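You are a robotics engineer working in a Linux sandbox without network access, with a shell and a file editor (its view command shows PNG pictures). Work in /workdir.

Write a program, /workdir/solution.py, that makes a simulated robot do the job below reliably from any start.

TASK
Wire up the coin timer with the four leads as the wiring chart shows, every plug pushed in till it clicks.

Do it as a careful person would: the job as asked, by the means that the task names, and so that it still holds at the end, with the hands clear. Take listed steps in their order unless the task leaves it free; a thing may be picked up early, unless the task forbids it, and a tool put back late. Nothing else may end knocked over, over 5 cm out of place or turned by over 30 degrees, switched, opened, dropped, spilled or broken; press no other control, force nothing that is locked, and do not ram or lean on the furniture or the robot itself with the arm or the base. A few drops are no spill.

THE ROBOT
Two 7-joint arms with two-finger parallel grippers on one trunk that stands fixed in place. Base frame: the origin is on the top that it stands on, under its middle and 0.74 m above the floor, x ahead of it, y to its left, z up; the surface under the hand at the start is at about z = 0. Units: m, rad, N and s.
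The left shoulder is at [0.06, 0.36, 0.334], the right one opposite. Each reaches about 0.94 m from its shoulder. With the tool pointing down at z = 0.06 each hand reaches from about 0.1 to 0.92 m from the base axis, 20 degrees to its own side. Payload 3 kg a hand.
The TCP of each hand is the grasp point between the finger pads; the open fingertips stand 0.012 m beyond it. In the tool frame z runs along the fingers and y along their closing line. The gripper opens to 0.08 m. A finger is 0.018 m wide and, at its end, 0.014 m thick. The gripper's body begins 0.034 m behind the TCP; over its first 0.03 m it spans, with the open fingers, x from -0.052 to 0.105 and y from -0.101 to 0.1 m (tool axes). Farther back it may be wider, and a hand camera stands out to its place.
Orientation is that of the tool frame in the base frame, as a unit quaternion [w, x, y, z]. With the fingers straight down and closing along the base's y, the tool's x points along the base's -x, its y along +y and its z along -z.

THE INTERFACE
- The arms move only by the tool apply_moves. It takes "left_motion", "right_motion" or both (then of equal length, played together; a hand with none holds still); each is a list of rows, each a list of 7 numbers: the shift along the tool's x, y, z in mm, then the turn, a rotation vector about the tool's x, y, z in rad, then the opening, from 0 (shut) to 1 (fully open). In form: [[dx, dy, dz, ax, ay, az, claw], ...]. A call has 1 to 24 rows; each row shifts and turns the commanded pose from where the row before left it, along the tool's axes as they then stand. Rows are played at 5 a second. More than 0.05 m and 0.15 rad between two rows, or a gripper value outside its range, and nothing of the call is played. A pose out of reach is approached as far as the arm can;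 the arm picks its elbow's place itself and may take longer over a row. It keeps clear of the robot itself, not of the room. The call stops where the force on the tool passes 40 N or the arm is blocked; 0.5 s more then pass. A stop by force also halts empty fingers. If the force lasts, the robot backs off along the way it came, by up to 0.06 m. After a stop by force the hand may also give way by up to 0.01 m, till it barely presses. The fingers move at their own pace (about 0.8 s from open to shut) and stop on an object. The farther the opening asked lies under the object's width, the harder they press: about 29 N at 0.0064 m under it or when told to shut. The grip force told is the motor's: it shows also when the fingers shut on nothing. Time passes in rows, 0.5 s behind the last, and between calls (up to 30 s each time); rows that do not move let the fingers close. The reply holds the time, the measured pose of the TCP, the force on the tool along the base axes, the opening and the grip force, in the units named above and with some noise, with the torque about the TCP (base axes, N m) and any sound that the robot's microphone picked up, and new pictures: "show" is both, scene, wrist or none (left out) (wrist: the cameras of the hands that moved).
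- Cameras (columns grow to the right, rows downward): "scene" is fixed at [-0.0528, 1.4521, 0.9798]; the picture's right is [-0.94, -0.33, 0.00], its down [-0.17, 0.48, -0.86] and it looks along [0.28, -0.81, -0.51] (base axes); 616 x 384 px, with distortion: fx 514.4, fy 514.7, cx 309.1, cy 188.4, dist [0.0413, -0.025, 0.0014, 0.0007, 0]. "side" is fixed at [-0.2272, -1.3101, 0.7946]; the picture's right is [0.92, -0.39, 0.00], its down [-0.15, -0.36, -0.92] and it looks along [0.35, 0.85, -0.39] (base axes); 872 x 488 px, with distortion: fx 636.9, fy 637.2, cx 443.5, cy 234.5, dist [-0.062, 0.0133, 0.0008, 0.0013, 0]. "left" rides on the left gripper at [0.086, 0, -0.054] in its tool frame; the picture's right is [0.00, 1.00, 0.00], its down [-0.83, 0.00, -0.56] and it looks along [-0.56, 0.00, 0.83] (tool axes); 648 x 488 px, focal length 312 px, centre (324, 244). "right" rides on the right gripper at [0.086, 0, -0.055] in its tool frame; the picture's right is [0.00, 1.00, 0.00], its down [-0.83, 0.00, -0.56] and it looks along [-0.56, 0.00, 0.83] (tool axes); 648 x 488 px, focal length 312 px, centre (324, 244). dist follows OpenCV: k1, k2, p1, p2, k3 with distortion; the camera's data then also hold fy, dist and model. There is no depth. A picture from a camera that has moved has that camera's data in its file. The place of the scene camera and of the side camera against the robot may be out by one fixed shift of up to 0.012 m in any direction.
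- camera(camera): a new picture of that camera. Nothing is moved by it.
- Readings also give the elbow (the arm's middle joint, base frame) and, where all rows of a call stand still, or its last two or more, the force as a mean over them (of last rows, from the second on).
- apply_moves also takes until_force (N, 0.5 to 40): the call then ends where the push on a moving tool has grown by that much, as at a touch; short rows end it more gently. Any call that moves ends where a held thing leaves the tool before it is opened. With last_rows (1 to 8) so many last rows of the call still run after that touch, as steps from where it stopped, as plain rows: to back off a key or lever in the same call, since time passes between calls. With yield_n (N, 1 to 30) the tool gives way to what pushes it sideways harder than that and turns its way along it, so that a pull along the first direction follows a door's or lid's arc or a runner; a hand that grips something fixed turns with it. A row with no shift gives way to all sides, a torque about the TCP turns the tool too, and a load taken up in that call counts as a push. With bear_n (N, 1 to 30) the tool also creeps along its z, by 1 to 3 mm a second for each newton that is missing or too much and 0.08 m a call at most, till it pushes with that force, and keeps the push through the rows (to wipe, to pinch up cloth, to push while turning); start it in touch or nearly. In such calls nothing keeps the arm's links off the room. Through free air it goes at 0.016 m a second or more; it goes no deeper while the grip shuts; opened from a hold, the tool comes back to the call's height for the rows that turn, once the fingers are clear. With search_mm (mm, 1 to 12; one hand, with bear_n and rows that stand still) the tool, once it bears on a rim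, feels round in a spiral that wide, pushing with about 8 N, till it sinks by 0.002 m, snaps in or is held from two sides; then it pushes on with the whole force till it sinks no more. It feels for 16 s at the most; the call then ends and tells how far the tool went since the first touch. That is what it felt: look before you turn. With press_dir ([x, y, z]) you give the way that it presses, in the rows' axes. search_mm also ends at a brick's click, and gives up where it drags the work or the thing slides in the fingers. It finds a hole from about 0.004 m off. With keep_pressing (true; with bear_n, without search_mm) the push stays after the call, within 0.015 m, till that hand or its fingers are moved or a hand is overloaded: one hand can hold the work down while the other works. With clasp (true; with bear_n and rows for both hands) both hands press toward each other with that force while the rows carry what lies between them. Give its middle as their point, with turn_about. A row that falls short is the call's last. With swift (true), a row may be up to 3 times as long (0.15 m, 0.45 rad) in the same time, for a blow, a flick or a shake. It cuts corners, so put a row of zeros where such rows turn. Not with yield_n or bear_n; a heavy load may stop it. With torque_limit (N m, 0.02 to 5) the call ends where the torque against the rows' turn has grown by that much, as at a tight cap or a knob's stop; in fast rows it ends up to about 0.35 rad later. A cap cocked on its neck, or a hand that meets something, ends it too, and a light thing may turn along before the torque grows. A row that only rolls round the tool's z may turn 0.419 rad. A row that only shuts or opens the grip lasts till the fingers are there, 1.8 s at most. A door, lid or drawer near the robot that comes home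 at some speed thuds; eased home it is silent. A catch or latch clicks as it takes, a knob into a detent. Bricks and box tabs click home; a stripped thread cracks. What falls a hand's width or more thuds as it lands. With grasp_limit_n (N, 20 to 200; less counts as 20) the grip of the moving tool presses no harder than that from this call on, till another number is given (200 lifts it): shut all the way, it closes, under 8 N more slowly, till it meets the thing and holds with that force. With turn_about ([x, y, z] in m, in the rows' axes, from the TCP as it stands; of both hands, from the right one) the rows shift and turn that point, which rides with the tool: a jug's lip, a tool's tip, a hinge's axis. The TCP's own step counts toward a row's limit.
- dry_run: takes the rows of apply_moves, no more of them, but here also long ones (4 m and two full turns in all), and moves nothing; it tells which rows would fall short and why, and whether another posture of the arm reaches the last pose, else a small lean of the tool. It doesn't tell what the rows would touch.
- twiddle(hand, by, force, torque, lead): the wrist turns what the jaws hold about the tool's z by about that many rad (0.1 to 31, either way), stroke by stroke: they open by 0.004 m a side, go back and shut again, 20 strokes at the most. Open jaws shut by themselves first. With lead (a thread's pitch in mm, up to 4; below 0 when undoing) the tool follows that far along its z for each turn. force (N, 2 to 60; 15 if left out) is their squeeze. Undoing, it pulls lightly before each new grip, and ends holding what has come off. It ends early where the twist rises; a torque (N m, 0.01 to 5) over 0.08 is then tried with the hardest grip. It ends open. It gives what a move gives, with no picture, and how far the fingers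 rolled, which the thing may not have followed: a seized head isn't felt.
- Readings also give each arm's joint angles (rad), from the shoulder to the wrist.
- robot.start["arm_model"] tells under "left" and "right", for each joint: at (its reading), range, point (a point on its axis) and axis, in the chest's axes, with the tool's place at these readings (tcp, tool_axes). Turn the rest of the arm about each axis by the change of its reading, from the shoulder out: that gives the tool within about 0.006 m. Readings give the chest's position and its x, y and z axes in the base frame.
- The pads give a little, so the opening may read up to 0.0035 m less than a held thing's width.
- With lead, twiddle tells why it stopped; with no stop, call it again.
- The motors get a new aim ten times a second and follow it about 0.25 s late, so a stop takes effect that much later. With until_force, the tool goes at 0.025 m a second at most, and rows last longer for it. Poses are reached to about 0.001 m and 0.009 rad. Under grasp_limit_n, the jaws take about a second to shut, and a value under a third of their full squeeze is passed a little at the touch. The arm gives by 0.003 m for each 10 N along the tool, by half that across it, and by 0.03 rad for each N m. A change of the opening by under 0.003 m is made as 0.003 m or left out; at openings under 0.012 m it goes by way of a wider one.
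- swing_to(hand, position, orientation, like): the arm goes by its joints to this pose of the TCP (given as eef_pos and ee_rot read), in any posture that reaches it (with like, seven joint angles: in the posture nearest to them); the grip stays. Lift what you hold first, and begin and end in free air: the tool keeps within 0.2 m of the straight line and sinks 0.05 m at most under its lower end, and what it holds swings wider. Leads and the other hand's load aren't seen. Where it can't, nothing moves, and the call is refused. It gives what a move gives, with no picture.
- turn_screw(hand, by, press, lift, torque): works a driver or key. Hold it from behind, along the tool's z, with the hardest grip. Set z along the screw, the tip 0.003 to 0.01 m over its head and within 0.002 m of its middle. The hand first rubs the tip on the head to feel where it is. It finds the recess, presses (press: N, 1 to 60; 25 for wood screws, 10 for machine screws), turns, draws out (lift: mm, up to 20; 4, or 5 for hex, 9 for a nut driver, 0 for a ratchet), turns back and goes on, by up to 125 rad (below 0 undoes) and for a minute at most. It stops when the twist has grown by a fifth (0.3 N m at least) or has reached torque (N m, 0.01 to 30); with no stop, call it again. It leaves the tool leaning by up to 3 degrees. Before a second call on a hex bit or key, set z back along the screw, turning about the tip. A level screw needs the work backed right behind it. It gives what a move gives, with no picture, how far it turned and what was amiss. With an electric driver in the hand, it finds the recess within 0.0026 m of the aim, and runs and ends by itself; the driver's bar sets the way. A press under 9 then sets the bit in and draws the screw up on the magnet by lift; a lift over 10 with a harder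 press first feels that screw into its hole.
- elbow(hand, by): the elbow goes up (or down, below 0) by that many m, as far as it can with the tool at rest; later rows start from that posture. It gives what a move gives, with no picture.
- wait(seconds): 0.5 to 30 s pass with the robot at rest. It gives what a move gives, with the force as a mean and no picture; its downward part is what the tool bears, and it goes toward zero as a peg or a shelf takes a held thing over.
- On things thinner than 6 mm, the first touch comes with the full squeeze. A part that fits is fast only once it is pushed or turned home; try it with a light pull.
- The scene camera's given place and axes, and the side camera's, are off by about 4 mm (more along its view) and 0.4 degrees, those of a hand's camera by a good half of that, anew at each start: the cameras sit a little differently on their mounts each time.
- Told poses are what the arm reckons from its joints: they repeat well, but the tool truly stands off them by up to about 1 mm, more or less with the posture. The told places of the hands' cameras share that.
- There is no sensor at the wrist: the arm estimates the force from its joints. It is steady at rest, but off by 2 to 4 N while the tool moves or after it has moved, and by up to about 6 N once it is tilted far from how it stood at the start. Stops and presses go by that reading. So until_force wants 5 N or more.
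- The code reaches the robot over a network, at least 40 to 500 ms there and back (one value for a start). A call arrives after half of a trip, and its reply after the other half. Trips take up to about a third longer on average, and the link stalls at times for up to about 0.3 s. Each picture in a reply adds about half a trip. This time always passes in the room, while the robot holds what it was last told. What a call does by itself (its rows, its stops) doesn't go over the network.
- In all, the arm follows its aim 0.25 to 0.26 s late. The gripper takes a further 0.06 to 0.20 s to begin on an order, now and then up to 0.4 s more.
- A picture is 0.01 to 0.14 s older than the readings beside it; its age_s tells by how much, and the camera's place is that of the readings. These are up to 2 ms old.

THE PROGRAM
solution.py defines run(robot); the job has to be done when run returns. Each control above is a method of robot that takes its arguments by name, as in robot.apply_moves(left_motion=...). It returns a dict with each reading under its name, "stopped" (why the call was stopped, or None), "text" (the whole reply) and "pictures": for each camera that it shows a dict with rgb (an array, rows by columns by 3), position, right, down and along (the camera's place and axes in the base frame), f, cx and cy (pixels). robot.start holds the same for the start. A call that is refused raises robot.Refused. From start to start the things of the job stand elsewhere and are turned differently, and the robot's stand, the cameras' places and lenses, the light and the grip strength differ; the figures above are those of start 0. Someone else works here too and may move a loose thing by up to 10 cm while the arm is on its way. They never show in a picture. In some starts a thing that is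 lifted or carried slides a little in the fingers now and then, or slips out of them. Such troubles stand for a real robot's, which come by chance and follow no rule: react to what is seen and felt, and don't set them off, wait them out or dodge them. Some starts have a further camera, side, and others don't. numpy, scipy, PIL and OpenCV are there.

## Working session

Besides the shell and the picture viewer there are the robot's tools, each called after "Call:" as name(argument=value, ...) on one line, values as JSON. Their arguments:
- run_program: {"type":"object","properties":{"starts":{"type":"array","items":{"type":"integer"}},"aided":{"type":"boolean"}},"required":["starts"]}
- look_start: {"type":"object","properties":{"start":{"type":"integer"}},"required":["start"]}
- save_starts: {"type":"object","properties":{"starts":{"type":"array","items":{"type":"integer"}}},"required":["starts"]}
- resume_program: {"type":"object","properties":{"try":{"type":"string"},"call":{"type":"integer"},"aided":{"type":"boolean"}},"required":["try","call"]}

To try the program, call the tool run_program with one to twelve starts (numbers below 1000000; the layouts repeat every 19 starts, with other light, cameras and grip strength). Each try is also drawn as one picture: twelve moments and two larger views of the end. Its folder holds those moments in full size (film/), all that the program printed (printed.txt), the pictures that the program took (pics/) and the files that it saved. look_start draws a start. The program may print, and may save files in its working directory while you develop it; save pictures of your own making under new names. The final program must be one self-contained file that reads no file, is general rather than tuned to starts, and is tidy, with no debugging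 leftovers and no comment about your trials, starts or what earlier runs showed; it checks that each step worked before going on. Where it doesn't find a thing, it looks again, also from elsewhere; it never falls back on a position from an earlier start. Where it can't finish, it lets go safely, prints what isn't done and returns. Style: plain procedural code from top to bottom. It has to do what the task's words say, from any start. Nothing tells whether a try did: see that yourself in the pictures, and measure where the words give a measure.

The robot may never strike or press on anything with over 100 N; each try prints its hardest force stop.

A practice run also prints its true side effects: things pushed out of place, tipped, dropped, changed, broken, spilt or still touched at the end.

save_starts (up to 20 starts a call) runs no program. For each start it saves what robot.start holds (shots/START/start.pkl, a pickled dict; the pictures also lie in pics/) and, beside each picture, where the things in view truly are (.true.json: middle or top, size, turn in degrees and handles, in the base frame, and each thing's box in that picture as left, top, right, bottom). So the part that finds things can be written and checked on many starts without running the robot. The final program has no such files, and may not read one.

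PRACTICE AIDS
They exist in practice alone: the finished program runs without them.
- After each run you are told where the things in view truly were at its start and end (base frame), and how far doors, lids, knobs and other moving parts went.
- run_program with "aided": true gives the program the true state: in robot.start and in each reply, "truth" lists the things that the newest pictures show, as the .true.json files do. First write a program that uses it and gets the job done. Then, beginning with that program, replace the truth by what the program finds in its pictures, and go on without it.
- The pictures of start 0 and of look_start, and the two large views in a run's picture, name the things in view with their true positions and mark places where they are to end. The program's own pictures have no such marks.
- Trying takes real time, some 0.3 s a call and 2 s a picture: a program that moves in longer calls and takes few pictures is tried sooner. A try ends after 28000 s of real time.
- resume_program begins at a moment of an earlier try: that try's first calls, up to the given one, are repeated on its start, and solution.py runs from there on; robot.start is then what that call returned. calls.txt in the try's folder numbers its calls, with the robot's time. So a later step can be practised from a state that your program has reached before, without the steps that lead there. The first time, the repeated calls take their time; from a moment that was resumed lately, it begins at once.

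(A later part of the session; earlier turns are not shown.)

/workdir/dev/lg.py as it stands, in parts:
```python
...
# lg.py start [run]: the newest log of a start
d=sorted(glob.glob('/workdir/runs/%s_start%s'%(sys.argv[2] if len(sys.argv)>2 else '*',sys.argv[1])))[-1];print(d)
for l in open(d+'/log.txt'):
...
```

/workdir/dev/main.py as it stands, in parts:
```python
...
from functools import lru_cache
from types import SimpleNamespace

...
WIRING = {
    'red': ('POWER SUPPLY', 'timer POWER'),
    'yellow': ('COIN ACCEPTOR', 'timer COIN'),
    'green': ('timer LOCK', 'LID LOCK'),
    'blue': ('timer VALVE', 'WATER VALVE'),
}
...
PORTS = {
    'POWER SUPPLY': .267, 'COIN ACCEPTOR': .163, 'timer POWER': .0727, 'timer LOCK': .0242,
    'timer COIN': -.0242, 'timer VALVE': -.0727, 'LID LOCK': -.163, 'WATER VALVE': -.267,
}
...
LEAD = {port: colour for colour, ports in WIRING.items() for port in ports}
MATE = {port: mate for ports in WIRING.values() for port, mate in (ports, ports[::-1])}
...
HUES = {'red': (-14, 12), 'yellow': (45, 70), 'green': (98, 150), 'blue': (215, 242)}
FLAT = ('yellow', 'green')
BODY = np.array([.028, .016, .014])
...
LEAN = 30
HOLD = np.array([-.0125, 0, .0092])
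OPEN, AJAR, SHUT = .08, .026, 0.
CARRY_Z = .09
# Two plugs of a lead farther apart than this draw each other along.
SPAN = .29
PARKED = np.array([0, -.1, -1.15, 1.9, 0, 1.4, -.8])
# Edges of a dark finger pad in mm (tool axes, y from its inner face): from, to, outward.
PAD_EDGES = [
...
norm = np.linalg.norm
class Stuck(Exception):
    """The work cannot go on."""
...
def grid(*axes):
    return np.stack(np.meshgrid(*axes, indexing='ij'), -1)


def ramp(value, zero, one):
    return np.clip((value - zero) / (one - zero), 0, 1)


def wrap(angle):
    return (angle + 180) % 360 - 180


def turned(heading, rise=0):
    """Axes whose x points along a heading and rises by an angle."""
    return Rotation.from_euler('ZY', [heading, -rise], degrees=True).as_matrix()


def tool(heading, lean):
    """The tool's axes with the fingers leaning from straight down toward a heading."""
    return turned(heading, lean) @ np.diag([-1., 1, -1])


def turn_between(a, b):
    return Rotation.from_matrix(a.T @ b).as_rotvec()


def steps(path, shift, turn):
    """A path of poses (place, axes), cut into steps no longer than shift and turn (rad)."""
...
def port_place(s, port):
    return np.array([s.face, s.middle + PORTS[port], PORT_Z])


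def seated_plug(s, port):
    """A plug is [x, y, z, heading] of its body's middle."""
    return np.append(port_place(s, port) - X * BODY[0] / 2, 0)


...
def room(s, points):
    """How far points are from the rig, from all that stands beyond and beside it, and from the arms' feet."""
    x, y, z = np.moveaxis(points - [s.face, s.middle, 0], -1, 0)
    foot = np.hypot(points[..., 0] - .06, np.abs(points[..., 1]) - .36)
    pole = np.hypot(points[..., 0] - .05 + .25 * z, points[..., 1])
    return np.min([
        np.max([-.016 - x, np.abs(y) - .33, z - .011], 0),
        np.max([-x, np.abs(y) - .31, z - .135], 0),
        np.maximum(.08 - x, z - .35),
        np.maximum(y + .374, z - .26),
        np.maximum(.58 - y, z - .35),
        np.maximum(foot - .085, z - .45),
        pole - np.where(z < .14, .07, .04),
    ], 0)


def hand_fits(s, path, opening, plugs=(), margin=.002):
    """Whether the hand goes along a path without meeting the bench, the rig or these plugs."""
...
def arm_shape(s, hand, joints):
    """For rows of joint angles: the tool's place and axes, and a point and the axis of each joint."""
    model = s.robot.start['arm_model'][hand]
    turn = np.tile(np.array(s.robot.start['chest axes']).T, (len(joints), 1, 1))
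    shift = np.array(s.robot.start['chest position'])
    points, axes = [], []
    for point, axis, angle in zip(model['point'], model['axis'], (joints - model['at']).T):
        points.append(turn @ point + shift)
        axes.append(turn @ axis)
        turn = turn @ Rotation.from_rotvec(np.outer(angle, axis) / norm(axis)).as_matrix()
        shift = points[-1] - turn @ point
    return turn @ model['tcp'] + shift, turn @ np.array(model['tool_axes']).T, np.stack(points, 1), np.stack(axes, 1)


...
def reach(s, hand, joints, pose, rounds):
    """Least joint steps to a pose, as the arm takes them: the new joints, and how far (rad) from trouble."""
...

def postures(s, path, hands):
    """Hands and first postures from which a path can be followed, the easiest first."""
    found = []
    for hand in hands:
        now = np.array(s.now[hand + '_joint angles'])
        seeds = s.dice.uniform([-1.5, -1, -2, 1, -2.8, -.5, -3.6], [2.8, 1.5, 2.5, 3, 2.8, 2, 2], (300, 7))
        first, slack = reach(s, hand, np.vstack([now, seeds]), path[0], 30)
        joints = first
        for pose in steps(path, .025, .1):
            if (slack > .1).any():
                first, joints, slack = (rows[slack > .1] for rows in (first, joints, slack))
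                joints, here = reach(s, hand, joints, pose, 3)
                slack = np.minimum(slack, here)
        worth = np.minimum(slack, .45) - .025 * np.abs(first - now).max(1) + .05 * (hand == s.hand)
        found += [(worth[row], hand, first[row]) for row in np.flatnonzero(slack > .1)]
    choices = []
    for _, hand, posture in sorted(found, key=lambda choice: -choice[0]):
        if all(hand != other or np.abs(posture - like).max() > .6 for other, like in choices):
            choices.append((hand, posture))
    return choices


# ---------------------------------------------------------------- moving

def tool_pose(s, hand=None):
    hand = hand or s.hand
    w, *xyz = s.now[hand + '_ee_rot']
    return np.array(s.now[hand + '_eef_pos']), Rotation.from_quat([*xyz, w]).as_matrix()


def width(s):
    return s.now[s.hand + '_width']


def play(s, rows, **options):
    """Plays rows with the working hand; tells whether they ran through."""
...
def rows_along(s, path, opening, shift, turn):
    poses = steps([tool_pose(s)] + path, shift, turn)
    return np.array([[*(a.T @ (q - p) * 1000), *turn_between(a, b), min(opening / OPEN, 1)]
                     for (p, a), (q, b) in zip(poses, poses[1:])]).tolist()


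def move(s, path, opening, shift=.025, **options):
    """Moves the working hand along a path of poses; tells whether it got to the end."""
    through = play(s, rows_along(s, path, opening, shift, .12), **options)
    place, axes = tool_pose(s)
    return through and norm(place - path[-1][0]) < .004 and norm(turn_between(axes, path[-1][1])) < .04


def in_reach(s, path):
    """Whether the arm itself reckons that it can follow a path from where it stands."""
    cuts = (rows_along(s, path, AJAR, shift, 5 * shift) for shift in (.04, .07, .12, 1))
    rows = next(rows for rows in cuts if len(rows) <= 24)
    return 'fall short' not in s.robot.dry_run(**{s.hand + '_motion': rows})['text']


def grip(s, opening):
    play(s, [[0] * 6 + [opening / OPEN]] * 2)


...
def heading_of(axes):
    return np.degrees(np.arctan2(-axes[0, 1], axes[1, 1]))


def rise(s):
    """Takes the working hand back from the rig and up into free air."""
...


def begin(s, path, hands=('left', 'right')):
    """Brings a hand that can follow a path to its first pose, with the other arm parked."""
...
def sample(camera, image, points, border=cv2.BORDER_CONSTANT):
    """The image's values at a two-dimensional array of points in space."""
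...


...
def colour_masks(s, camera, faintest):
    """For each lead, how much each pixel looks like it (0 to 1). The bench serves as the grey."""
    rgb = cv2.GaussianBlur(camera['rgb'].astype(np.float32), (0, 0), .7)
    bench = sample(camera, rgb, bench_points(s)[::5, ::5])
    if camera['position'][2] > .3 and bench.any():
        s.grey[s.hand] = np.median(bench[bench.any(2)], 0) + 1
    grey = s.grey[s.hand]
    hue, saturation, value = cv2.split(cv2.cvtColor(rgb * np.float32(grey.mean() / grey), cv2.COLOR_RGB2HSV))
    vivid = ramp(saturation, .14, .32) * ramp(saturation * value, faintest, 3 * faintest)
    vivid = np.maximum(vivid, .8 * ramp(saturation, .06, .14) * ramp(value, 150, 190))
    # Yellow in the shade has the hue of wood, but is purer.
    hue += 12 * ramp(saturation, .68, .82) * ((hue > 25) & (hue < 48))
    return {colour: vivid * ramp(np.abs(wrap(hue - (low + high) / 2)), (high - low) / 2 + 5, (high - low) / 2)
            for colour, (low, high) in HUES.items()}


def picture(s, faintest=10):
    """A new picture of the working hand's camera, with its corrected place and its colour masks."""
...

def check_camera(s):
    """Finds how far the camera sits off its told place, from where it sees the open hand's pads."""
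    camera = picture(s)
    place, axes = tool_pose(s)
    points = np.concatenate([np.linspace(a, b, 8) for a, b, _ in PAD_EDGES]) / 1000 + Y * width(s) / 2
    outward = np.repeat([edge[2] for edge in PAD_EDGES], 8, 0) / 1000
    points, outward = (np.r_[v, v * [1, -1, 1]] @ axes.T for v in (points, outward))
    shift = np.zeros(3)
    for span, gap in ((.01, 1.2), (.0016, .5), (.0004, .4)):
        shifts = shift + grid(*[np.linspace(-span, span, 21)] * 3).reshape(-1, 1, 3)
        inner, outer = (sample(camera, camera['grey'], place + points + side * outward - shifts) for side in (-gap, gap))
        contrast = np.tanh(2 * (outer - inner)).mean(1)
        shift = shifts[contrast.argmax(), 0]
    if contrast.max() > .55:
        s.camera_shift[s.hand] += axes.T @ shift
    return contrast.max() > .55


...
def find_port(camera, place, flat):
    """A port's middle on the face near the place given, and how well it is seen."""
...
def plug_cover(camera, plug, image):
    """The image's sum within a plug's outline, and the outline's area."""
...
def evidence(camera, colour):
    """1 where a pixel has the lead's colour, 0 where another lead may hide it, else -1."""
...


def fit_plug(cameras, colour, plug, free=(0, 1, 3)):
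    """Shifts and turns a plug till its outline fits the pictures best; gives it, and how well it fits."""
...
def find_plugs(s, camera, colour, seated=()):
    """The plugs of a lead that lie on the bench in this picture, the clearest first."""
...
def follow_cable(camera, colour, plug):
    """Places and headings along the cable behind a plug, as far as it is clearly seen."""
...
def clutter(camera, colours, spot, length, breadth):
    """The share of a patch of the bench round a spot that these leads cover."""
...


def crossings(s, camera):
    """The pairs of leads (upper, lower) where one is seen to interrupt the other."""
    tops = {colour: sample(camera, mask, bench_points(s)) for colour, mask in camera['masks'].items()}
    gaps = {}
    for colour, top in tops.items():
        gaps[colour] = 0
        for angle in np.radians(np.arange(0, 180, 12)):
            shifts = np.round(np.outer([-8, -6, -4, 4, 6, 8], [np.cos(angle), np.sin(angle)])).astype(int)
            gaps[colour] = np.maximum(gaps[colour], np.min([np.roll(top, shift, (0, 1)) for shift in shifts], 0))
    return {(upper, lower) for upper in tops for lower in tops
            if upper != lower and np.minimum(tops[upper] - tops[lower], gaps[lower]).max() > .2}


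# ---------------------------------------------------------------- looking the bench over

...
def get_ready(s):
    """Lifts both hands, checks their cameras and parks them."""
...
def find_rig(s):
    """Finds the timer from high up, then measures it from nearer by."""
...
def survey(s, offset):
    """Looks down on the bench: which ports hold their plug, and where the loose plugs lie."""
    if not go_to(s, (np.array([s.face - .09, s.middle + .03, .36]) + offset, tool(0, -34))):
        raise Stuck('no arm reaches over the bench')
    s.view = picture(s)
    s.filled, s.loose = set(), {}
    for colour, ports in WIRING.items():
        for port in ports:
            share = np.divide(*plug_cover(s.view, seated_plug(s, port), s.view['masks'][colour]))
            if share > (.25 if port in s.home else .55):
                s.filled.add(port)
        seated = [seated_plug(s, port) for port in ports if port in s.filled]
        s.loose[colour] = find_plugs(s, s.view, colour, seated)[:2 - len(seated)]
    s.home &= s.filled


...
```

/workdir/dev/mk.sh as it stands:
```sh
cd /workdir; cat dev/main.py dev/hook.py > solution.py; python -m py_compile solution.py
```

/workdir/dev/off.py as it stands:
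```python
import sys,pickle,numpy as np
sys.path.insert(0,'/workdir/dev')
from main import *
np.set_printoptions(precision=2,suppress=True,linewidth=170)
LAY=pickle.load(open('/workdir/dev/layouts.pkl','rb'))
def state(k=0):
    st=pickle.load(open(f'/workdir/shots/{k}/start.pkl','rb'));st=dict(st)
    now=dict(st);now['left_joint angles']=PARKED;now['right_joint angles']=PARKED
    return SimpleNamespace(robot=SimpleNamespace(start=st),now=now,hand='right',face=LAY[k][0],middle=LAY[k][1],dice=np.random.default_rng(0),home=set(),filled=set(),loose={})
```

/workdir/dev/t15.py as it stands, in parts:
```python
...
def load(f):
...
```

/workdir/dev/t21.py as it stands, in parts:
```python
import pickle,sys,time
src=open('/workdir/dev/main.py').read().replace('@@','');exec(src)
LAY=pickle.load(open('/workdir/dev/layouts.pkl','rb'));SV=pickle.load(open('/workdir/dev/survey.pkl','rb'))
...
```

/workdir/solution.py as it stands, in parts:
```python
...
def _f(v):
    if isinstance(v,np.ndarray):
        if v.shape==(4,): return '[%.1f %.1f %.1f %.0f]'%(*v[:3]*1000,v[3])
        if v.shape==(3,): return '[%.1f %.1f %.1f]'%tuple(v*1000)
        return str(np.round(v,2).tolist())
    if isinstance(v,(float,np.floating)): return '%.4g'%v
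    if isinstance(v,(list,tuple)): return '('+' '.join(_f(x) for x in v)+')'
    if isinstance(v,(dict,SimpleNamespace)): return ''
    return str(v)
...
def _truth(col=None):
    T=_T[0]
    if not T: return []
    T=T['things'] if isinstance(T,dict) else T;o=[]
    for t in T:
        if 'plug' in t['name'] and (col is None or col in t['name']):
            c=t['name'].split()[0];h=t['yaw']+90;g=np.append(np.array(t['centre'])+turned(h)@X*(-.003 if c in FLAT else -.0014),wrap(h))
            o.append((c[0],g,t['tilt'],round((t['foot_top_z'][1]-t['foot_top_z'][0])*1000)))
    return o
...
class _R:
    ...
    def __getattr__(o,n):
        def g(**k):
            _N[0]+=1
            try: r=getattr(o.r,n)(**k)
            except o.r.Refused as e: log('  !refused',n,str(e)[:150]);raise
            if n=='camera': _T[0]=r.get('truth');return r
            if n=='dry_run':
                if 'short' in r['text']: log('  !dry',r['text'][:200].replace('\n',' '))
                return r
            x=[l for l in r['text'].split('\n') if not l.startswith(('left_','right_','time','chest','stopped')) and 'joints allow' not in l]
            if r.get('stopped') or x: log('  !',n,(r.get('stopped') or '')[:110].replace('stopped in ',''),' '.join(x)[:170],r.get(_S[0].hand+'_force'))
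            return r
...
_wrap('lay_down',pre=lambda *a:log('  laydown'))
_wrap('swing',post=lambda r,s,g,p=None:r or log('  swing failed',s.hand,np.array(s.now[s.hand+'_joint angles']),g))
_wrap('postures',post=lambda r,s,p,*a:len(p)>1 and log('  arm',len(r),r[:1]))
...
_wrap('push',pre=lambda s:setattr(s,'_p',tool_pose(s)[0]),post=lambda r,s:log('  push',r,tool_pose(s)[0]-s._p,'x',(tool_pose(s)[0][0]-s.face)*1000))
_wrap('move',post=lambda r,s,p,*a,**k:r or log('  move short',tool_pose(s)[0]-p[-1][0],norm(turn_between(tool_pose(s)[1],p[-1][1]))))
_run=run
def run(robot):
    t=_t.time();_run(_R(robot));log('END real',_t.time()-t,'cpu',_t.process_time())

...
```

```bash
cd /workdir; cat > /tmp/rest.py <<'E'
# ---------------------------------------------------------------- choosing the next step

def plugs_besides(s, plug):
    """Every plug on the bench or in a port but this one."""
    plugs = list(s.loose.values()) + [seated_plug(s, port) for port in s.filled]
    return [other for other in plugs if norm(other[:3] - plug[:3]) > .01]


def foreseen(s, port, made):
    """Where the plug for a port will be once some more connections are made; None if it is not seen."""
    if port in made | s.filled:
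        return seated_plug(s, port)
    plug, y = s.loose.get(port), port_place(s, MATE[port])[1]
    if plug is not None and MATE[port] in made and abs(plug[1] - y) > SPAN:
        side = np.sign(plug[1] - y)
        return np.array([s.face - .1, y + side * .25, plug[2], side * 50])
    return plug


def cable_near(s, plug, ends):
    """How close (0 to 1) the bow of cable between two other plugs comes to a plug."""
    first, last = (end[:2] for end in ends)
    part = np.linspace(0, 1, 30)[:, None]
    bow = first + (last - first) * part ** 2 * (3 - 2 * part) - [.68, 0] * part * (1 - part)
    return ramp(norm(bow - plug[:2] + (turned(plug[3]) @ X)[:2] * .01, axis=1).min(), .042, .02)


def crowding(s, colour, plug, made, seen):
    """How much (0 to 1) other leads will hinder the fingers at a plug. Those left alone are judged as seen."""
    hindrance = []
    for other, ports in WIRING.items():
        ends = [foreseen(s, port, made) for port in ports]
        if other != colour and seen and made.isdisjoint(ports):
            hindrance.append(ramp(clutter(s.view, [other], plug, .022, .026), .005, .06))
        if other != colour and all(end is not None for end in ends):
            hindrance += [cable_near(s, plug, ends)] * (not (made | s.filled).isdisjoint(ports))
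            hindrance += [ramp(norm(end[:2] - plug[:2]), .04, .025) for end in ends]
    return max(hindrance, default=0)


def trouble(s, port, made):
    """The trouble to be expected from one more connection."""
    colour, plug, mate = LEAD[port], foreseen(s, port, made), foreseen(s, MATE[port], made)
    y, done = port_place(s, port)[1], made | s.filled
    cost = 3 * crowding(s, colour, plug, made, plug is s.loose[port])
    if mate is None:
        cost += 2
    elif MATE[port] not in done:
        # A plug that is carried past the other one twists the lead.
        cost += 6 * ramp(np.sign(PORTS[port] - PORTS[MATE[port]]) * (mate[1] - y), -.07, -.02)
        cost += .4 * (abs(mate[1] - y) > SPAN)
    for other, ports in WIRING.items():
        left, right = (port_place(s, end)[1] for end in ports)
        # A plug that is lifted out of a closed bow, or from under another lead, hooks the two leads together.
        if other != colour and done.issuperset(ports) and right < plug[1] < left and not right < y < left:
            cost += 1 if MATE[port] not in done else .3
        if (other, colour) in s.crossed and done.isdisjoint(ports):
            cost += 1.2
        cost += .05 * (other != colour and len(done.intersection(ports)) == 1)
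    return cost


def open_steps(s):
    """The ports whose plugs lie on the bench, the one first after which the rest goes most easily."""
    @lru_cache(None)
    def total(port, made):
        return trouble(s, port, made) + min((total(after, made | {port}) for after in s.loose.keys() - made - {port}), default=0)

    return sorted(s.loose, key=lambda port: total(port, frozenset()) + 1.5 * s.setbacks[port])


def free_spots(s, port):
    """Places in front of the rig where the plug for a port can be laid down facing it, the best first."""
    colour, plug, mate = LEAD[port], s.loose[port], foreseen(s, MATE[port], frozenset())
    others = [other for other in WIRING if other != colour]
    costs = []
    for back, left in grid([.07, .09, .11, .13, .15], np.arange(-.3, .35, .0125)).reshape(-1, 2):
        spot = np.array([s.face - back, s.middle + left, BODY[2] / 2, 0])
        cost = 4 * crowding(s, colour, spot, frozenset(), True) + 20 * clutter(s.view, others, spot, .035, .035)
        cost += 2 * abs(left - PORTS[port]) + 2 * abs(back - .09)
        cost += sum(ramp(norm(spot[:2] - other[:2]), .065, .035) for other in plugs_besides(s, plug))
        if mate is not None:
            cost += ramp(norm(spot[:2] - mate[:2]), .24, .32) * (10 if MATE[port] in s.filled else 1)
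            cost += 3 * ramp(np.sign(PORTS[port] - PORTS[MATE[port]]) * (spot[1] - mate[1]), .08, .02)
        costs.append((cost, spot))
    return [spot for _, spot in sorted(costs, key=lambda pair: pair[0])]


# ---------------------------------------------------------------- handling a plug

def holding(plug, offset=(0, 0, 0)):
    """The tool's pose that holds a plug for plugging in, shifted in the plug's axes."""
    return plug[:3] + turned(plug[3]) @ (HOLD + offset), tool(plug[3], LEAN)


def skewed(plug, skew):
    """A plug as it lies once the closing fingers have turned it by an angle."""
    return plug + np.append((turned(plug[3] + skew) - turned(plug[3])) @ X * .008, skew)


def opening_for(skew):
    return AJAR + .0003 * abs(skew)


def way_down(plug):
    """From a look at a plug from above, by way of a close look, to the grip on it."""
    top = holding(plug, (-.02, 0, .144))[0], tool(plug[3], 20)
    return [top, holding(plug, (-.022, 0, .05)), holding(plug, (-.008, 0, .02)), holding(plug)]


def way_up(plug):
    return [holding(plug, (-.008, 0, .02)), holding(plug, (-.02, 0, CARRY_Z - .016))]


def way_in(goal):
    """To just before a port and a little under it, where the port shows above the held plug."""
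    return [holding(goal, (-.05, 0, CARRY_Z - .05)), holding(goal, (-.04, 0, 0)), holding(goal, (-.028, 0, -.014))]


def detours(s, port):
    """Ways to take on the way to a port. A high one draws a distant other plug out from under the rest."""
    mate, y = s.loose.get(MATE[port]), port_place(s, port)[1]
    if mate is None or abs(mate[1] - y) < SPAN:
        return [[]]
    heading = -40 * np.sign(mate[1] - y)
    return [[(np.array([s.face - .06, y, height]), tool(heading, lean))] for height, lean in ((.25, 20), (.17, 30))] + [[]]


def pick_up(s, port, skew):
    """From above a plug, measures it twice and grips it; gives how it then lies, or None."""
    colour, plug, opening = LEAD[port], s.loose[port], opening_for(skew)
    others = plugs_besides(s, plug)
    above = picture(s)
    seen = [other for other in find_plugs(s, above, colour) if norm(other[:2] - plug[:2]) < .015]
    if not seen or abs(wrap(seen[0][3] - plug[3])) > 20:
        return None
    if not move(s, way_down(skewed(seen[0], skew))[1:2], opening, .03, until_force=12):
        return None
    close = picture(s)
    plug, _ = fit_plug([above, close], colour, seen[0], free=(0, 1, 2, 3))
    if np.divide(*plug_cover(close, plug, evidence(close, colour))) < .5:
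        return None
    if clutter(above, WIRING.keys() - {colour}, plug, .02, .014) > .02:
        return None
    plug[2] = max(BODY[2] / 2, plug[2] - .001)
    plug = skewed(plug, skew)
    if not hand_fits(s, way_down(plug)[1:], opening - .003, others, 0):
        return None
    move(s, way_down(plug)[2:], opening, .008, until_force=8)
    if norm(tool_pose(s)[0] - holding(plug)[0]) > .004:
        return None
    grip(s, SHUT)
    if width(s) < .011 or width(s) > .0172:
        grip(s, opening)
        return None
    return plug


def in_hand(s, camera, colour):
    """How far the held plug's tip stands above its proper place; None if the plug is not held well."""
    place, axes = tool_pose(s)
    heading = heading_of(axes)
    proper = np.append(place - turned(heading) @ HOLD, [heading, 0])
    plug, quality = fit_plug([camera], colour, proper, free=(2, 4))
    raised = plug[2] - proper[2] + .02 * np.radians(plug[4])
    return raised if quality > .3 and width(s) > .011 and abs(raised) < .005 else None


def lay_down(s, port):
    """Lays the held plug on a free spot of the bench, and lets go."""
    others = plugs_besides(s, s.loose[port])
    tried = []
    for spot in free_spots(s, port)[:40]:
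        place, axes = tool_pose(s)
        clear = np.array([min(place[0], s.face - .07), place[1], place[2]])
        path = [(clear, axes), (np.append(clear[:2], CARRY_Z), axes), holding(spot, (0, 0, CARRY_Z - .016)), holding(spot)]
        if width(s) < .003 or len(tried) > 2:
            break
        if all(norm(spot - other) > .04 for other in tried) and hand_fits(s, path, AJAR, others) and can_follow(s, path):
            move(s, path[:1], SHUT, .01)
            move(s, path[1:3], SHUT, .02, until_force=12)
            move(s, path[3:], SHUT, .008, until_force=7)
            if norm(tool_pose(s)[0] - path[3][0]) < .0025:
                break
            tried.append(spot)
    grip(s, AJAR)


def push(s, goal):
    """Pushes the held plug from just before its port toward the tool's pose at home, till it clicks."""
    place, axes = goal
    press = dict(bear_n=27, press_dir=(axes.T @ X).tolist())
    s.clicked = False
    if move(s, [(place - X * .005, axes)], SHUT, .002, until_force=8):
        play(s, [[0] * 7] * 8, **press)
    else:
        play(s, [[0] * 7] * 5, search_mm=4, **press)
    if not s.clicked and width(s) > .011 and tool_pose(s)[0][0] > place[0] - .007:
        wiggle = np.array([Y, -Y, -Y, Y, Z, -Z, -Z, Z]) @ axes * 1.2
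        play(s, np.c_[np.repeat(wiggle, 2, 0) / 2, np.zeros((16, 4))].tolist(), **press)
    return s.clicked


def plug_in(s, port):
    """Aims the held plug at its port by sight and pushes it in, twice if need be."""
    colour, goal = LEAD[port], seated_plug(s, port)
    for _ in range(2):
        if not move(s, way_in(goal)[1:], SHUT, .008, until_force=14):
            return False
        camera = picture(s, 4)
        raised = in_hand(s, camera, colour)
        if raised is None:
            return False
        middle, quality = find_port(camera, port_place(s, port), colour in FLAT)
        if quality > .35:
            goal[1:3] = middle[1:]
        tip = .012 if colour in FLAT else .009
        move(s, [holding(goal, (-tip - gap, 0, -raised)) for gap in (.008, .004)], SHUT, .008)
        if push(s, holding(goal, (0, 0, -raised))):
            return True
        place, axes = tool_pose(s)
        move(s, [(place - X * .018, axes)], SHUT, .006)
    return False


def begin_with_plug(s, port, onward):
    """Brings a hand above a plug so that it can grip it and go one of some ways on; gives the skew and that way."""
    plug = s.loose[port]
    others = plugs_besides(s, plug)
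    inward = -1 if plug[3] > 0 else 1
    for skew in np.array([0, 12, -12, 24, -24]) * inward:
        held = skewed(plug, skew)
        if hand_fits(s, way_down(held), opening_for(skew) - .003, others):
            for way in onward:
                if hand_fits(s, way_up(held) + way[:-1], BODY[1], others) and begin(s, way_down(held) + way_up(held) + way):
                    return skew, way
    return None, None


def connect(s, port):
    """Takes a plug from the bench to its port. Gives None if no hand can do that from where it lies."""
    goal = seated_plug(s, port)
    skew, way = begin_with_plug(s, port, [detour + way_in(goal) + [holding(goal)] for detour in detours(s, port)])
    if way is None:
        return None
    plug = pick_up(s, port, skew)
    if plug is None:
        return False
    if move(s, way_up(plug) + way[:-3], SHUT, .02, until_force=14) and plug_in(s, port):
        s.home.add(port)
        grip(s, AJAR)
        return True
    lay_down(s, port)
    return False


def shift_aside(s, port):
    """Moves a plug that cannot be taken as it lies to a free spot, by its body or by its cable."""
    colour, plug = LEAD[port], s.loose[port]
    others = plugs_besides(s, plug)
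    holds = [(plug, 0.)] + [(place, .034 + .01 * count) for count, place in enumerate(follow_cable(s.view, colour, plug))][1:]
    spots = free_spots(s, port)[:12:3]
    for (place, behind), lean, skew in product(holds, (0, 15), (0, 25, -25, 180)):
        if clutter(s.view, WIRING.keys() - {colour}, place, .016, .026) > .01 or (skew == 180 and abs(wrap(place[3])) < 70):
            continue
        height = .0125 + lean * .00012
        grab = (np.append(place[:2], height), tool(place[3] + skew, lean))
        down = [(grab[0] + Z * .15, grab[1]), (grab[0] + Z * .05, grab[1]), grab]
        if not hand_fits(s, down, AJAR + .006, others + [plug] * (behind > 0)):
            continue
        for spot in spots:
            end = (np.array([spot[0] - min(behind, .08), spot[1], height + .001]), tool(180 * (skew == 180), lean))
            drawn = grab[0] + turned(place[3]) @ [-.03 * (behind > 0), 0, .008]
            over = [grab, (drawn, grab[1]), (drawn + Z * .06, grab[1]), (end[0] + Z * .068, end[1]), end]
            if hand_fits(s, over, BODY[1], others) and begin(s, down + over[1:]):
                return carry_aside(s, colour, down, over)
    return None


def carry_aside(s, colour, down, over):
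    """Grips a lead at the end of one way, if it still lies there, and lets it go at the end of another."""
    move(s, down[1:2], AJAR + .006, .03, until_force=12)
    camera = picture(s)
    under = down[-1][0] * [1, 1, 0] + grid(*[np.arange(-.006, .0061, .001)] * 2, [.004])[:, :, 0]
    if sample(camera, camera['masks'][colour], under).mean() < .1:
        return False
    move(s, down[2:], AJAR + .006, .008, until_force=7)
    grip(s, SHUT)
    held = width(s) > .001
    if held and move(s, over[1:-1], SHUT, .02, until_force=12):
        move(s, over[-1:], SHUT, .008, until_force=7)
    elif held:
        place, axes = tool_pose(s)
        move(s, [(np.append(place[:2], over[-1][0][2]), axes)], SHUT, .008, until_force=7)
    grip(s, AJAR)
    return held


def next_step(s):
    """Makes one connection, or else prepares one. Tells whether anything could be tried."""
    for port in open_steps(s):
        done = None
        if s.setbacks[port] % 3 != 2 and crowding(s, LEAD[port], s.loose[port], frozenset(), True) < .9:
            done = connect(s, port)
        if done is None and shift_aside(s, port) is None:
            continue
        s.setbacks[port] += not done
        return True
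    return False


def wire_up(s):
    views = [(0, 0, 0), (-.02, .14, -.06), (-.02, -.14, -.06), (-.06, 0, .03)]
    idle = 0
    for _ in range(MOST_STEPS):
        survey(s, np.array(views[idle % len(views)]))
        if len(s.home) == len(PORTS):
            return
        idle = 0 if next_step(s) else idle + 1
        if idle > 2 * len(views):
            raise Stuck('no plug is found that a hand can take')
    raise Stuck('too many setbacks')


def run(robot):
    # Till the rig is found, it is taken to stand close by, so that the hands keep high.
    s = SimpleNamespace(robot=robot, now=robot.start, hand='left', face=.3, middle=.1, home=set(), clicked=False,
                        camera_shift={'left': np.zeros(3), 'right': np.zeros(3)},
                        grey={'left': np.ones(3), 'right': np.ones(3)},
                        setbacks=dict.fromkeys(PORTS, 0), dice=np.random.default_rng(0))
    try:
        get_ready(s)
        find_rig(s)
        wire_up(s)
        print('All four leads are plugged in.')
    except (Stuck, robot.Refused) as reason:
        grip(s, AJAR)
        rise(s)
        print(f'Stopped: {reason}. Not plugged in: {", ".join(sorted(set(PORTS) - s.home))}.')
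E
python - <<'E'
p='dev/main.py';t=open(p).read()
def sub(a,b,new):
    global t
    i=t.index(a);j=t.index(b,i) if b else len(t);t=t[:i]+new+t[j:]
t=t.replace('@@',open('/tmp/rest.py').read())
t=t.replace("from types import","from itertools import product\nfrom types import")
t=t.replace("SPAN = .29\n","SPAN = .29\nMOST_STEPS = 45\n")
sub("def crossings","# ---------------------------------------------------------------- looking",'''def crossings(s, camera):
    """The pairs of leads (upper, lower) where the one is seen to interrupt the other."""
    bench = grid(np.arange(.08, s.face - .02, .0015), s.middle + np.arange(-.36, .34, .0015), [.003])[:, :, 0]
    tops = {colour: sample(camera, mask, bench) for colour, mask in camera['masks'].items()}
    lines = [np.outer([-11, -8, -5, 5, 8, 11], turned(heading)[:2, 0]).round().astype(int) for heading in range(0, 180, 8)]
    gaps = {colour: np.max([np.min([np.roll(top, shift, (0, 1)) for shift in line], 0) for line in lines], 0) - top
            for colour, top in tops.items()}
    over = {(upper, lower): (tops[upper] * gaps[lower].clip(0)).sum() for upper, lower in permutations(WIRING, 2)}
    return {pair for pair in over if over[pair] > 1.5 + over[pair[::-1]]}


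''')
t=t.replace("import product","import permutations, product")
t=t.replace('''    return {colour: vivid * ramp(np.abs(wrap(hue - (low + high) / 2)), (high - low) / 2 + 5, (high - low) / 2)
            for colour, (low, high) in HUES.items()}
''','''    masks = {colour: vivid * ramp(np.abs(wrap(hue - (low + high) / 2)), (high - low) / 2 + 5, (high - low) / 2)
             for colour, (low, high) in HUES.items()}
    # Where red and green meet, they blend into yellow.
    masks['yellow'] *= 1 - np.minimum(*(cv2.dilate(masks[colour], np.ones((7, 7))) for colour in ('red', 'green')))
    return masks
''')
t=t.replace('''        s.loose[colour] = find_plugs(s, s.view, colour, seated)[:2 - len(seated)]
    s.home &= s.filled
''','''        plugs = sorted(find_plugs(s, s.view, colour, seated)[:2 - len(seated)], key=lambda plug: -plug[1])
        empty = [port for port in ports if port not in s.filled]
        if len(plugs) < len(empty):
            empty.sort(key=lambda port: -sum(abs(port_place(s, port)[1] - plug[1]) for plug in plugs))
        s.loose.update(zip(empty, plugs))
    s.home &= s.filled
    s.crossed = crossings(s, s.view)
''')
t=t.replace("which ports hold their plug, and where the loose plugs lie.","which ports hold their plug, and where the plug for each other port lies.")
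sub("def postures","# ---------------------------------------------------------------- moving",'''def slack_along(s, hand, joints, path):
    """For rows of joint angles, the least distance (rad) from trouble as the tool follows a path."""
    joints, slack = reach(s, hand, joints, path[0], 3)
    for pose in steps(path, .025, .1):
        going = slack > .1
        if going.any():
            joints[going], here = reach(s, hand, joints[going], pose, 3)
            slack[going] = np.minimum(slack[going], here)
    return slack


def postures(s, path, hands):
    """Hands and first postures from which a path can be followed, the easiest first."""
    found = []
    for hand in hands:
        now = np.array(s.now[hand + '_joint angles'])
        seeds = s.dice.uniform([-1.5, -1, -2, 1, -2.8, -.5, -3.6], [2.8, 1.5, 2.5, 3, 2.8, 2, 2], (300, 7))
        first, _ = reach(s, hand, np.vstack([now, seeds]), path[0], 25)
        slack = slack_along(s, hand, first, path)
        worth = np.minimum(slack, .45) - .025 * np.abs(first - now).max(1) + .05 * (hand == s.hand)
        found += [(worth[row], hand, first[row]) for row in np.flatnonzero(slack > .1)]
    choices = []
    for _, hand, posture in sorted(found, key=lambda choice: -choice[0]):
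        if all(hand != other or np.abs(posture - like).max() > .6 for other, like in choices):
            choices.append((hand, posture))
    return choices


''')
sub("def in_reach","def grip",'''def can_follow(s, path):
    """Whether the arm can follow a path from where it stands, by its own reckoning too."""
    if slack_along(s, s.hand, np.array([s.now[s.hand + '_joint angles']]), [tool_pose(s)] + path)[0] < .1:
        return False
    cuts = (rows_along(s, path, AJAR, shift, 5 * shift) for shift in (.04, .07, .12, 1))
    rows = next(rows for rows in cuts if len(rows) <= 24)
    return 'fall short' not in s.robot.dry_run(**{s.hand + '_motion': rows})['text']


''')
t=t.replace("in_reach(s","can_follow(s")
t=t.replace("np.maximum(foot - .085, z - .45)","np.maximum(foot - .095, z - .6)")
open(p,'w').write(t)
E
cat > dev/t22.py <<'E'
from off import *
import main,time
SV=pickle.load(open('/workdir/dev/survey.pkl','rb'))
SH={'POWER SUPPLY':'rL','timer POWER':'rR','COIN ACCEPTOR':'yL','timer COIN':'yR','timer LOCK':'gL','LID LOCK':'gR','timer VALVE':'bL','WATER VALVE':'bR'}
def setup(i):
    s=state(i);s.grey={'right':np.ones(3)};c=dict(SV[i][0]);c['masks']=colour_masks(s,c,10);s.view=c;s.crossed=crossings(s,c);s.setbacks=dict.fromkeys(PORTS,0)
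    for col,ports in WIRING.items():
        s.loose.update(zip(ports,sorted([p for c_,p in LAY[i][2] if c_==col],key=lambda p:-p[1])))
    return s
if __name__=='__main__':
  for i in range(19):
    s=setup(i);t=time.time()
    @lru_cache(None)
    def total(port, made):
        r=min((total(a, made | {port}) for a in s.loose.keys() - made - {port}), default=(0,''));c=trouble(s, port, made)
        return c+r[0],SH[port]+('(%.1f)'%c if c>.55 else '')+' '+r[1]
    b=min(total(p,frozenset()) for p in s.loose);print(i,'%.1f'%b[0],b[1],[a[0]+b_[0] for a,b_ in s.crossed],'%.1fs'%(time.time()-t))
E
cd dev; python t22.py
```

```text
0 8.2 bR gR rL gL rR(3.3) yL yR bL(3.3)  ['br'] 0.3s
1 6.6 bR gR gL(0.6) rL rR yL(2.1) yR bL(3.3)  ['gr'] 0.3s
2 9.7 rL bR yL yR bL(3.3) gR(2.0) gL rR(3.3)  ['rb'] 0.3s
3 7.9 rL yL bR bL gR gL rR(3.3) yR(3.3)  ['yb'] 0.3s
4 7.7 rL yL bR gR gL rR(3.4) yR bL(3.0)  [] 0.3s
5 9.8 rL(1.2) bR yL bL yR(3.3) gR(1.1) gL(3.0) rR  ['rb', 'gr'] 0.3s
6 6.3 bR bL gR gL rL rR yL(2.5) yR(3.3)  [] 0.3s
7 9.4 rL bR(1.6) yL yR bL(3.3) gR gL rR(3.3)  ['rb', 'yb'] 0.3s
8 11.1 rL yL(3.4) yR bL(1.5) bR gR(2.2) gL rR(3.3)  ['yb'] 0.3s
9 10.4 bR gR(4.6) gL(1.2) rL rR yL(1.1) yR bL(3.3)  ['rg'] 0.3s
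10 7.7 bR(1.2) gR gL rL rR(3.0) yL(0.6) yR(2.3) bL  ['yb'] 0.3s
11 7.6 rL yL bR gR gL(1.0) rR(2.5) yR bL(3.0)  ['rg'] 0.3s
12 8.1 yL bR gR rL gL rR(3.4) yR bL(3.0)  ['br'] 0.3s
13 8.0 bR rL yL bL yR(3.3) gR gL rR(3.0)  ['br'] 0.3s
14 7.7 bL rL yL yR(3.1) bR gR(0.7) gL rR(3.3)  [] 0.3s
15 10.5 bR rL(1.2) gR(1.9) rR yL(2.4) yR bL(1.5) gL(3.3)  ['gr'] 0.3s
16 7.4 rL yL bR bL gR gL rR(2.4) yR(3.3)  ['rg', 'rb'] 0.3s
17 9.9 bL rL(1.2) yL bR gR(1.3) gL rR(3.3) yR(3.3)  ['br', 'gr'] 0.3s
18 8.2 bL yL bR gR rL gL rR(3.3) yR(3.3)  [] 0.3s
```

```bash
cd /workdir; cat > dev/hook.py <<'E'


# ======== development logging
import time as _t, pickle as _pk
MOST_STEPS=16
_LOG=open('log.txt','w');_G=globals();_S=[None];_T=[None];_N=[0];_RES=None
_SH={'POWER SUPPLY':'rL','timer POWER':'rR','COIN ACCEPTOR':'yL','timer COIN':'yR','timer LOCK':'gL','LID LOCK':'gR','timer VALVE':'bL','WATER VALVE':'bR'}
def _f(v):
    if isinstance(v,np.ndarray):
        if v.shape==(4,): return '[%.0f %.0f %.0f]'%((_S[0].face-v[0])*1000,(v[1]-_S[0].middle)*1000,v[3])
        if v.shape==(3,): return '[%.1f %.1f %.1f]'%tuple(v*1000)
        return str(np.round(v,1).tolist()).replace(' ','')
    if isinstance(v,(float,np.floating)): return '%.3g'%v
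    if isinstance(v,(list,tuple)): return '('+' '.join(_f(x) for x in v)+')'
    if isinstance(v,(dict,SimpleNamespace)): return ''
    return _SH.get(str(v),str(v))
def log(*a): print('%4.0f #%d'%(_S[0].now['time'] if _S[0] else 0,_N[0]),*[_f(x) for x in a],file=_LOG,flush=True)
def _truth(col=None):
    T=_T[0]
    if not T: return []
    T=T['things'] if isinstance(T,dict) else T;o=[]
    for t in T:
        if 'plug' in t['name'] and (col is None or col in t['name']):
            c=t['name'].split()[0];h=t['yaw']+90;g=np.append(np.array(t['centre'])+turned(h)@X*(-.003 if c in FLAT else -.0014),wrap(h))
            o.append((c[0],g,'z%.0f'%(g[2]*1000),t['tilt'],round((t['foot_top_z'][1]-t['foot_top_z'][0])*1000)))
    return o
def _wrap(name,pre=None,post=None):
    f=_G[name]
    def g(*a,**k):
        if a and isinstance(a[0],SimpleNamespace): _S[0]=a[0]
        if pre: pre(*a,**k)
        r=f(*a,**k)
        if post: post(r,*a,**k)
        return r
    _G[name]=g
class _R:
    def __init__(o,r): o.r=r;o.start=r.start;o.Refused=r.Refused
    def __getattr__(o,n):
        def g(**k):
            try: r=getattr(o.r,n)(**k)
            except o.r.Refused as e: log('  !refused',n,str(e)[:100]);raise
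            _N[0]+=1
            if n=='camera': _T[0]=r.get('truth');return r
            if n=='dry_run':
                if 'short' in r['text']: log('  !dry',r['text'][25:130].replace('\n',' '))
                return r
            x=' '.join(l for l in r['text'].split('\n') if not l.startswith(('left_','right_','time','chest','stopped')) and 'joints allow' not in l)
            st=(r.get('stopped') or '').replace('stopped in ','').replace('the force on the tool changed by as much as was asked','FORCE').split('; the commanded')[0].replace('the left tool went since the first touch','').replace('the right tool went since the first touch','')
            x=x.replace('the left tool went since the first touch','').replace('the right tool went since the first touch','')
            if (st or x) and not ('snap' in x and 'bear_n' in k and 'search_mm' not in k): log('  !',n[:5],'srch'*('search_mm' in k),st[:100],x[:120],r.get(_S[0].hand+'_force'))
            return r
        return g
def _near(col,p):
    T=_truth(col)
    return min(T,key=lambda t:norm(t[1][:3]-p[:3])) if T else None
def _dump(kind,s,cam,**k):
    c={a:b for a,b in cam.items() if a not in('masks','grey','rgb')};c['png']=cv2.imencode('.png',cam['rgb'][...,::-1])[1]
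    _pk.dump(dict(cam=c,pose=tool_pose(s),truth=_T[0],face=s.face,middle=s.middle,grey=s.grey[s.hand],width=width(s),**k),open('%s_%03d.pkl'%(kind,_N[0]),'wb'))
def _presurvey(s,o):
    _pk.dump(dict(s={k:v for k,v in vars(s).items() if k not in('robot','view','now')},start={k:v for k,v in s.robot.start.items() if k in('arm_model','chest axes','chest position')}),open('state_%03d.pkl'%_N[0],'wb'));s._at=_N[0]
def _survey(r,s,o):
    log('SURVEY@%d'%s._at,'home',len(s.home),*['open:'+_SH[p] for p in s.filled-s.home],*[_SH[p]+_f(v) for p,v in s.loose.items()],*[a[0]+'>'+b[0] for a,b in s.crossed],*['MISSING:'+_SH[p] for p in PORTS if p not in s.filled and p not in s.loose])
    _dump('survey',s,s.view,loose=s.loose,filled=s.filled,home=s.home)
    bad=[t for t in _truth() if (t[1][2]<.03 or t[1][0]<s.face-.0165) and (abs(t[3]-90)>4 or t[4]>16 or t[1][2]>.009 or min([norm(t[1][:2]-p[:2])+abs(wrap(t[1][3]-p[3]))/3000 for p in s.loose.values()]+[1])>.008)]
    if bad: log('   odd',*bad)
def _inhand(r,s,cam,col):
    p=tool_pose(s)[0]-HOLD;t=_near(col,p);s._ih=('inhand',r if r is None else r*1000,*(('true',t[1][:3]-p,t[3],round(t[1][3])) if t else ()));_dump('hand',s,cam,colour=col)
    if r is None: log(' ',*s._ih,'w',width(s)*1000)
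def _pick(r,s,port,skew):
    t=_near(LEAD[port],s.loose[port])
    log('  pick',port,s.hand[0],'skew%d'%skew,r,'w',width(s)*1000,*(('err',turned(r[3]).T@(skewed(r,-skew)[:3]-t[1][:3]),round(wrap(r[3]-skew-t[1][3]))) if r is not None and t else (t,)))
def _push(r,s,g):
    log('  push',r,tool_pose(s)[0]-g[0],*s._ih,*s._po)
    if not r:
        cam=picture(s,4);_dump('fail',s,cam);p=tool_pose(s)[0]-HOLD;t=_near(None,p)
        if t: log('    after',t[1][:3]-p,t[3],round(t[1][3]))
def _timer(r,*a): log('timer',r[0],r[1]*1000,'%.1f %.1f'%(r[1]*1000,r[2]*1000))
_wrap('survey',pre=_presurvey,post=_survey)
_wrap('check_camera',post=lambda r,s:r or log('camera FAILED',s.hand))
_wrap('find_rig',post=lambda r,s:log('rig %.1f %.1f'%(s.face*1000,s.middle*1000),s.camera_shift['left'],s.camera_shift['right']))
_wrap('find_port',post=lambda r,c,p,f:setattr(_S[0],'_po',('port',r[0]-p,r[1])))
_wrap('in_hand',post=_inhand)
_wrap('connect',post=lambda r,s,port:r or log('CONNECT',port,r))
_wrap('shift_aside',post=lambda r,s,port:log('SHIFT',port,s.hand[0],r))
_wrap('carry_aside',pre=lambda s,c,d,o:log('  aside',np.append(d[-1][0],heading_of(d[-1][1])),np.append(o[-1][0],heading_of(o[-1][1]))))
_wrap('lay_down',pre=lambda *a:log('  laydown'))
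_wrap('swing',post=lambda r,s,g,p=None:r or log('  swing failed',s.hand,np.array(s.now[s.hand+'_joint angles']),g))
_wrap('begin_with_plug',post=lambda r,s,p,o:r[1] and len(o)>1 and log('  via',r[1][0][0]))
_wrap('pick_up',post=_pick)
_wrap('push',post=_push)
_wrap('move',post=lambda r,s,p,*a,**k:r or s.now['stopped'] or log('  move short',tool_pose(s)[0]-p[-1][0],norm(turn_between(tool_pose(s)[1],p[-1][1]))))
_run=run
def run(robot):
    t=_t.time();R=_R(robot)
    if _RES:
        D=_pk.loads(_RES[1]);R.start={**robot.start,**D['start']};_N[0]=_RES[0]
        def back(s): vars(s).update(D['s']);_S[0]=s
        _G['get_ready']=back;_G['find_rig']=lambda s:None
    _run(R);log('END real',_t.time()-t,'cpu',_t.process_time(),open('printed.txt').read() if 0 else '')
E
cat > dev/rs.py <<'E'
import sys,glob
# rs.py RUN START CALL [steps]: solution.py that goes on from a saved state
d=glob.glob('/workdir/runs/%s_start%s'%(sys.argv[1],sys.argv[2]))[0];n=int(sys.argv[3])
t=open('/workdir/dev/main.py').read()+open('/workdir/dev/hook.py').read()+'\n_RES=(%d,%r)\n'%(n,open(d+'/state_%03d.pkl'%n,'rb').read())
if len(sys.argv)>4: t+='MOST_STEPS=%s\n'%sys.argv[4]
open('/workdir/solution.py','w').write(t)
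E
cat > dev/sv.py <<'E'
import sys,glob,pickle,cv2,numpy as np
sys.path.insert(0,'/workdir/dev')
from main import *
# sv.py START [RUN] [first] [count]: top views of the surveys
def loadpk(f):
    D=pickle.load(open(f,'rb'));D['cam']['rgb']=cv2.imdecode(D['cam']['png'],1)[...,::-1].copy();return D
if __name__=='__main__':
    d=sorted(glob.glob('/workdir/runs/%s_start%s'%(sys.argv[2] if len(sys.argv)>2 else '*',sys.argv[1])))[-1];ims=[]
    a=int(sys.argv[3]) if len(sys.argv)>3 else 0;n=int(sys.argv[4]) if len(sys.argv)>4 else 15
    for f in sorted(glob.glob(d+'/survey_*.pkl'))[a:a+n]:
        D=loadpk(f);c=D['cam'];k=.0018
        P=grid(np.arange(D['face']+.02,D['face']-.33,-k),D['middle']+np.arange(.4,-.4,-k),[.005])[:,:,0]
        im=sample(c,c['rgb'],P)[...,::-1].copy();cv2.putText(im,f[-7:-4],(3,188),0,.6,(255,255,255),2)
        for p in D['loose'].values():
            q=lambda v:(int((D['middle']+.4-v[1])/k),int((D['face']+.02-v[0])/k));cv2.line(im,q(p),q(p[:3]+turned(p[3])@X*.03),(255,255,255),1)
        ims.append(im)
    while len(ims)%3: ims.append(ims[0]*0)
    cv2.imwrite('/workdir/dev/s.png',np.vstack([np.hstack(ims[r:r+3]) for r in range(0,len(ims),3)]))
E
sh dev/mk.sh
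```

```text
(no output)
```

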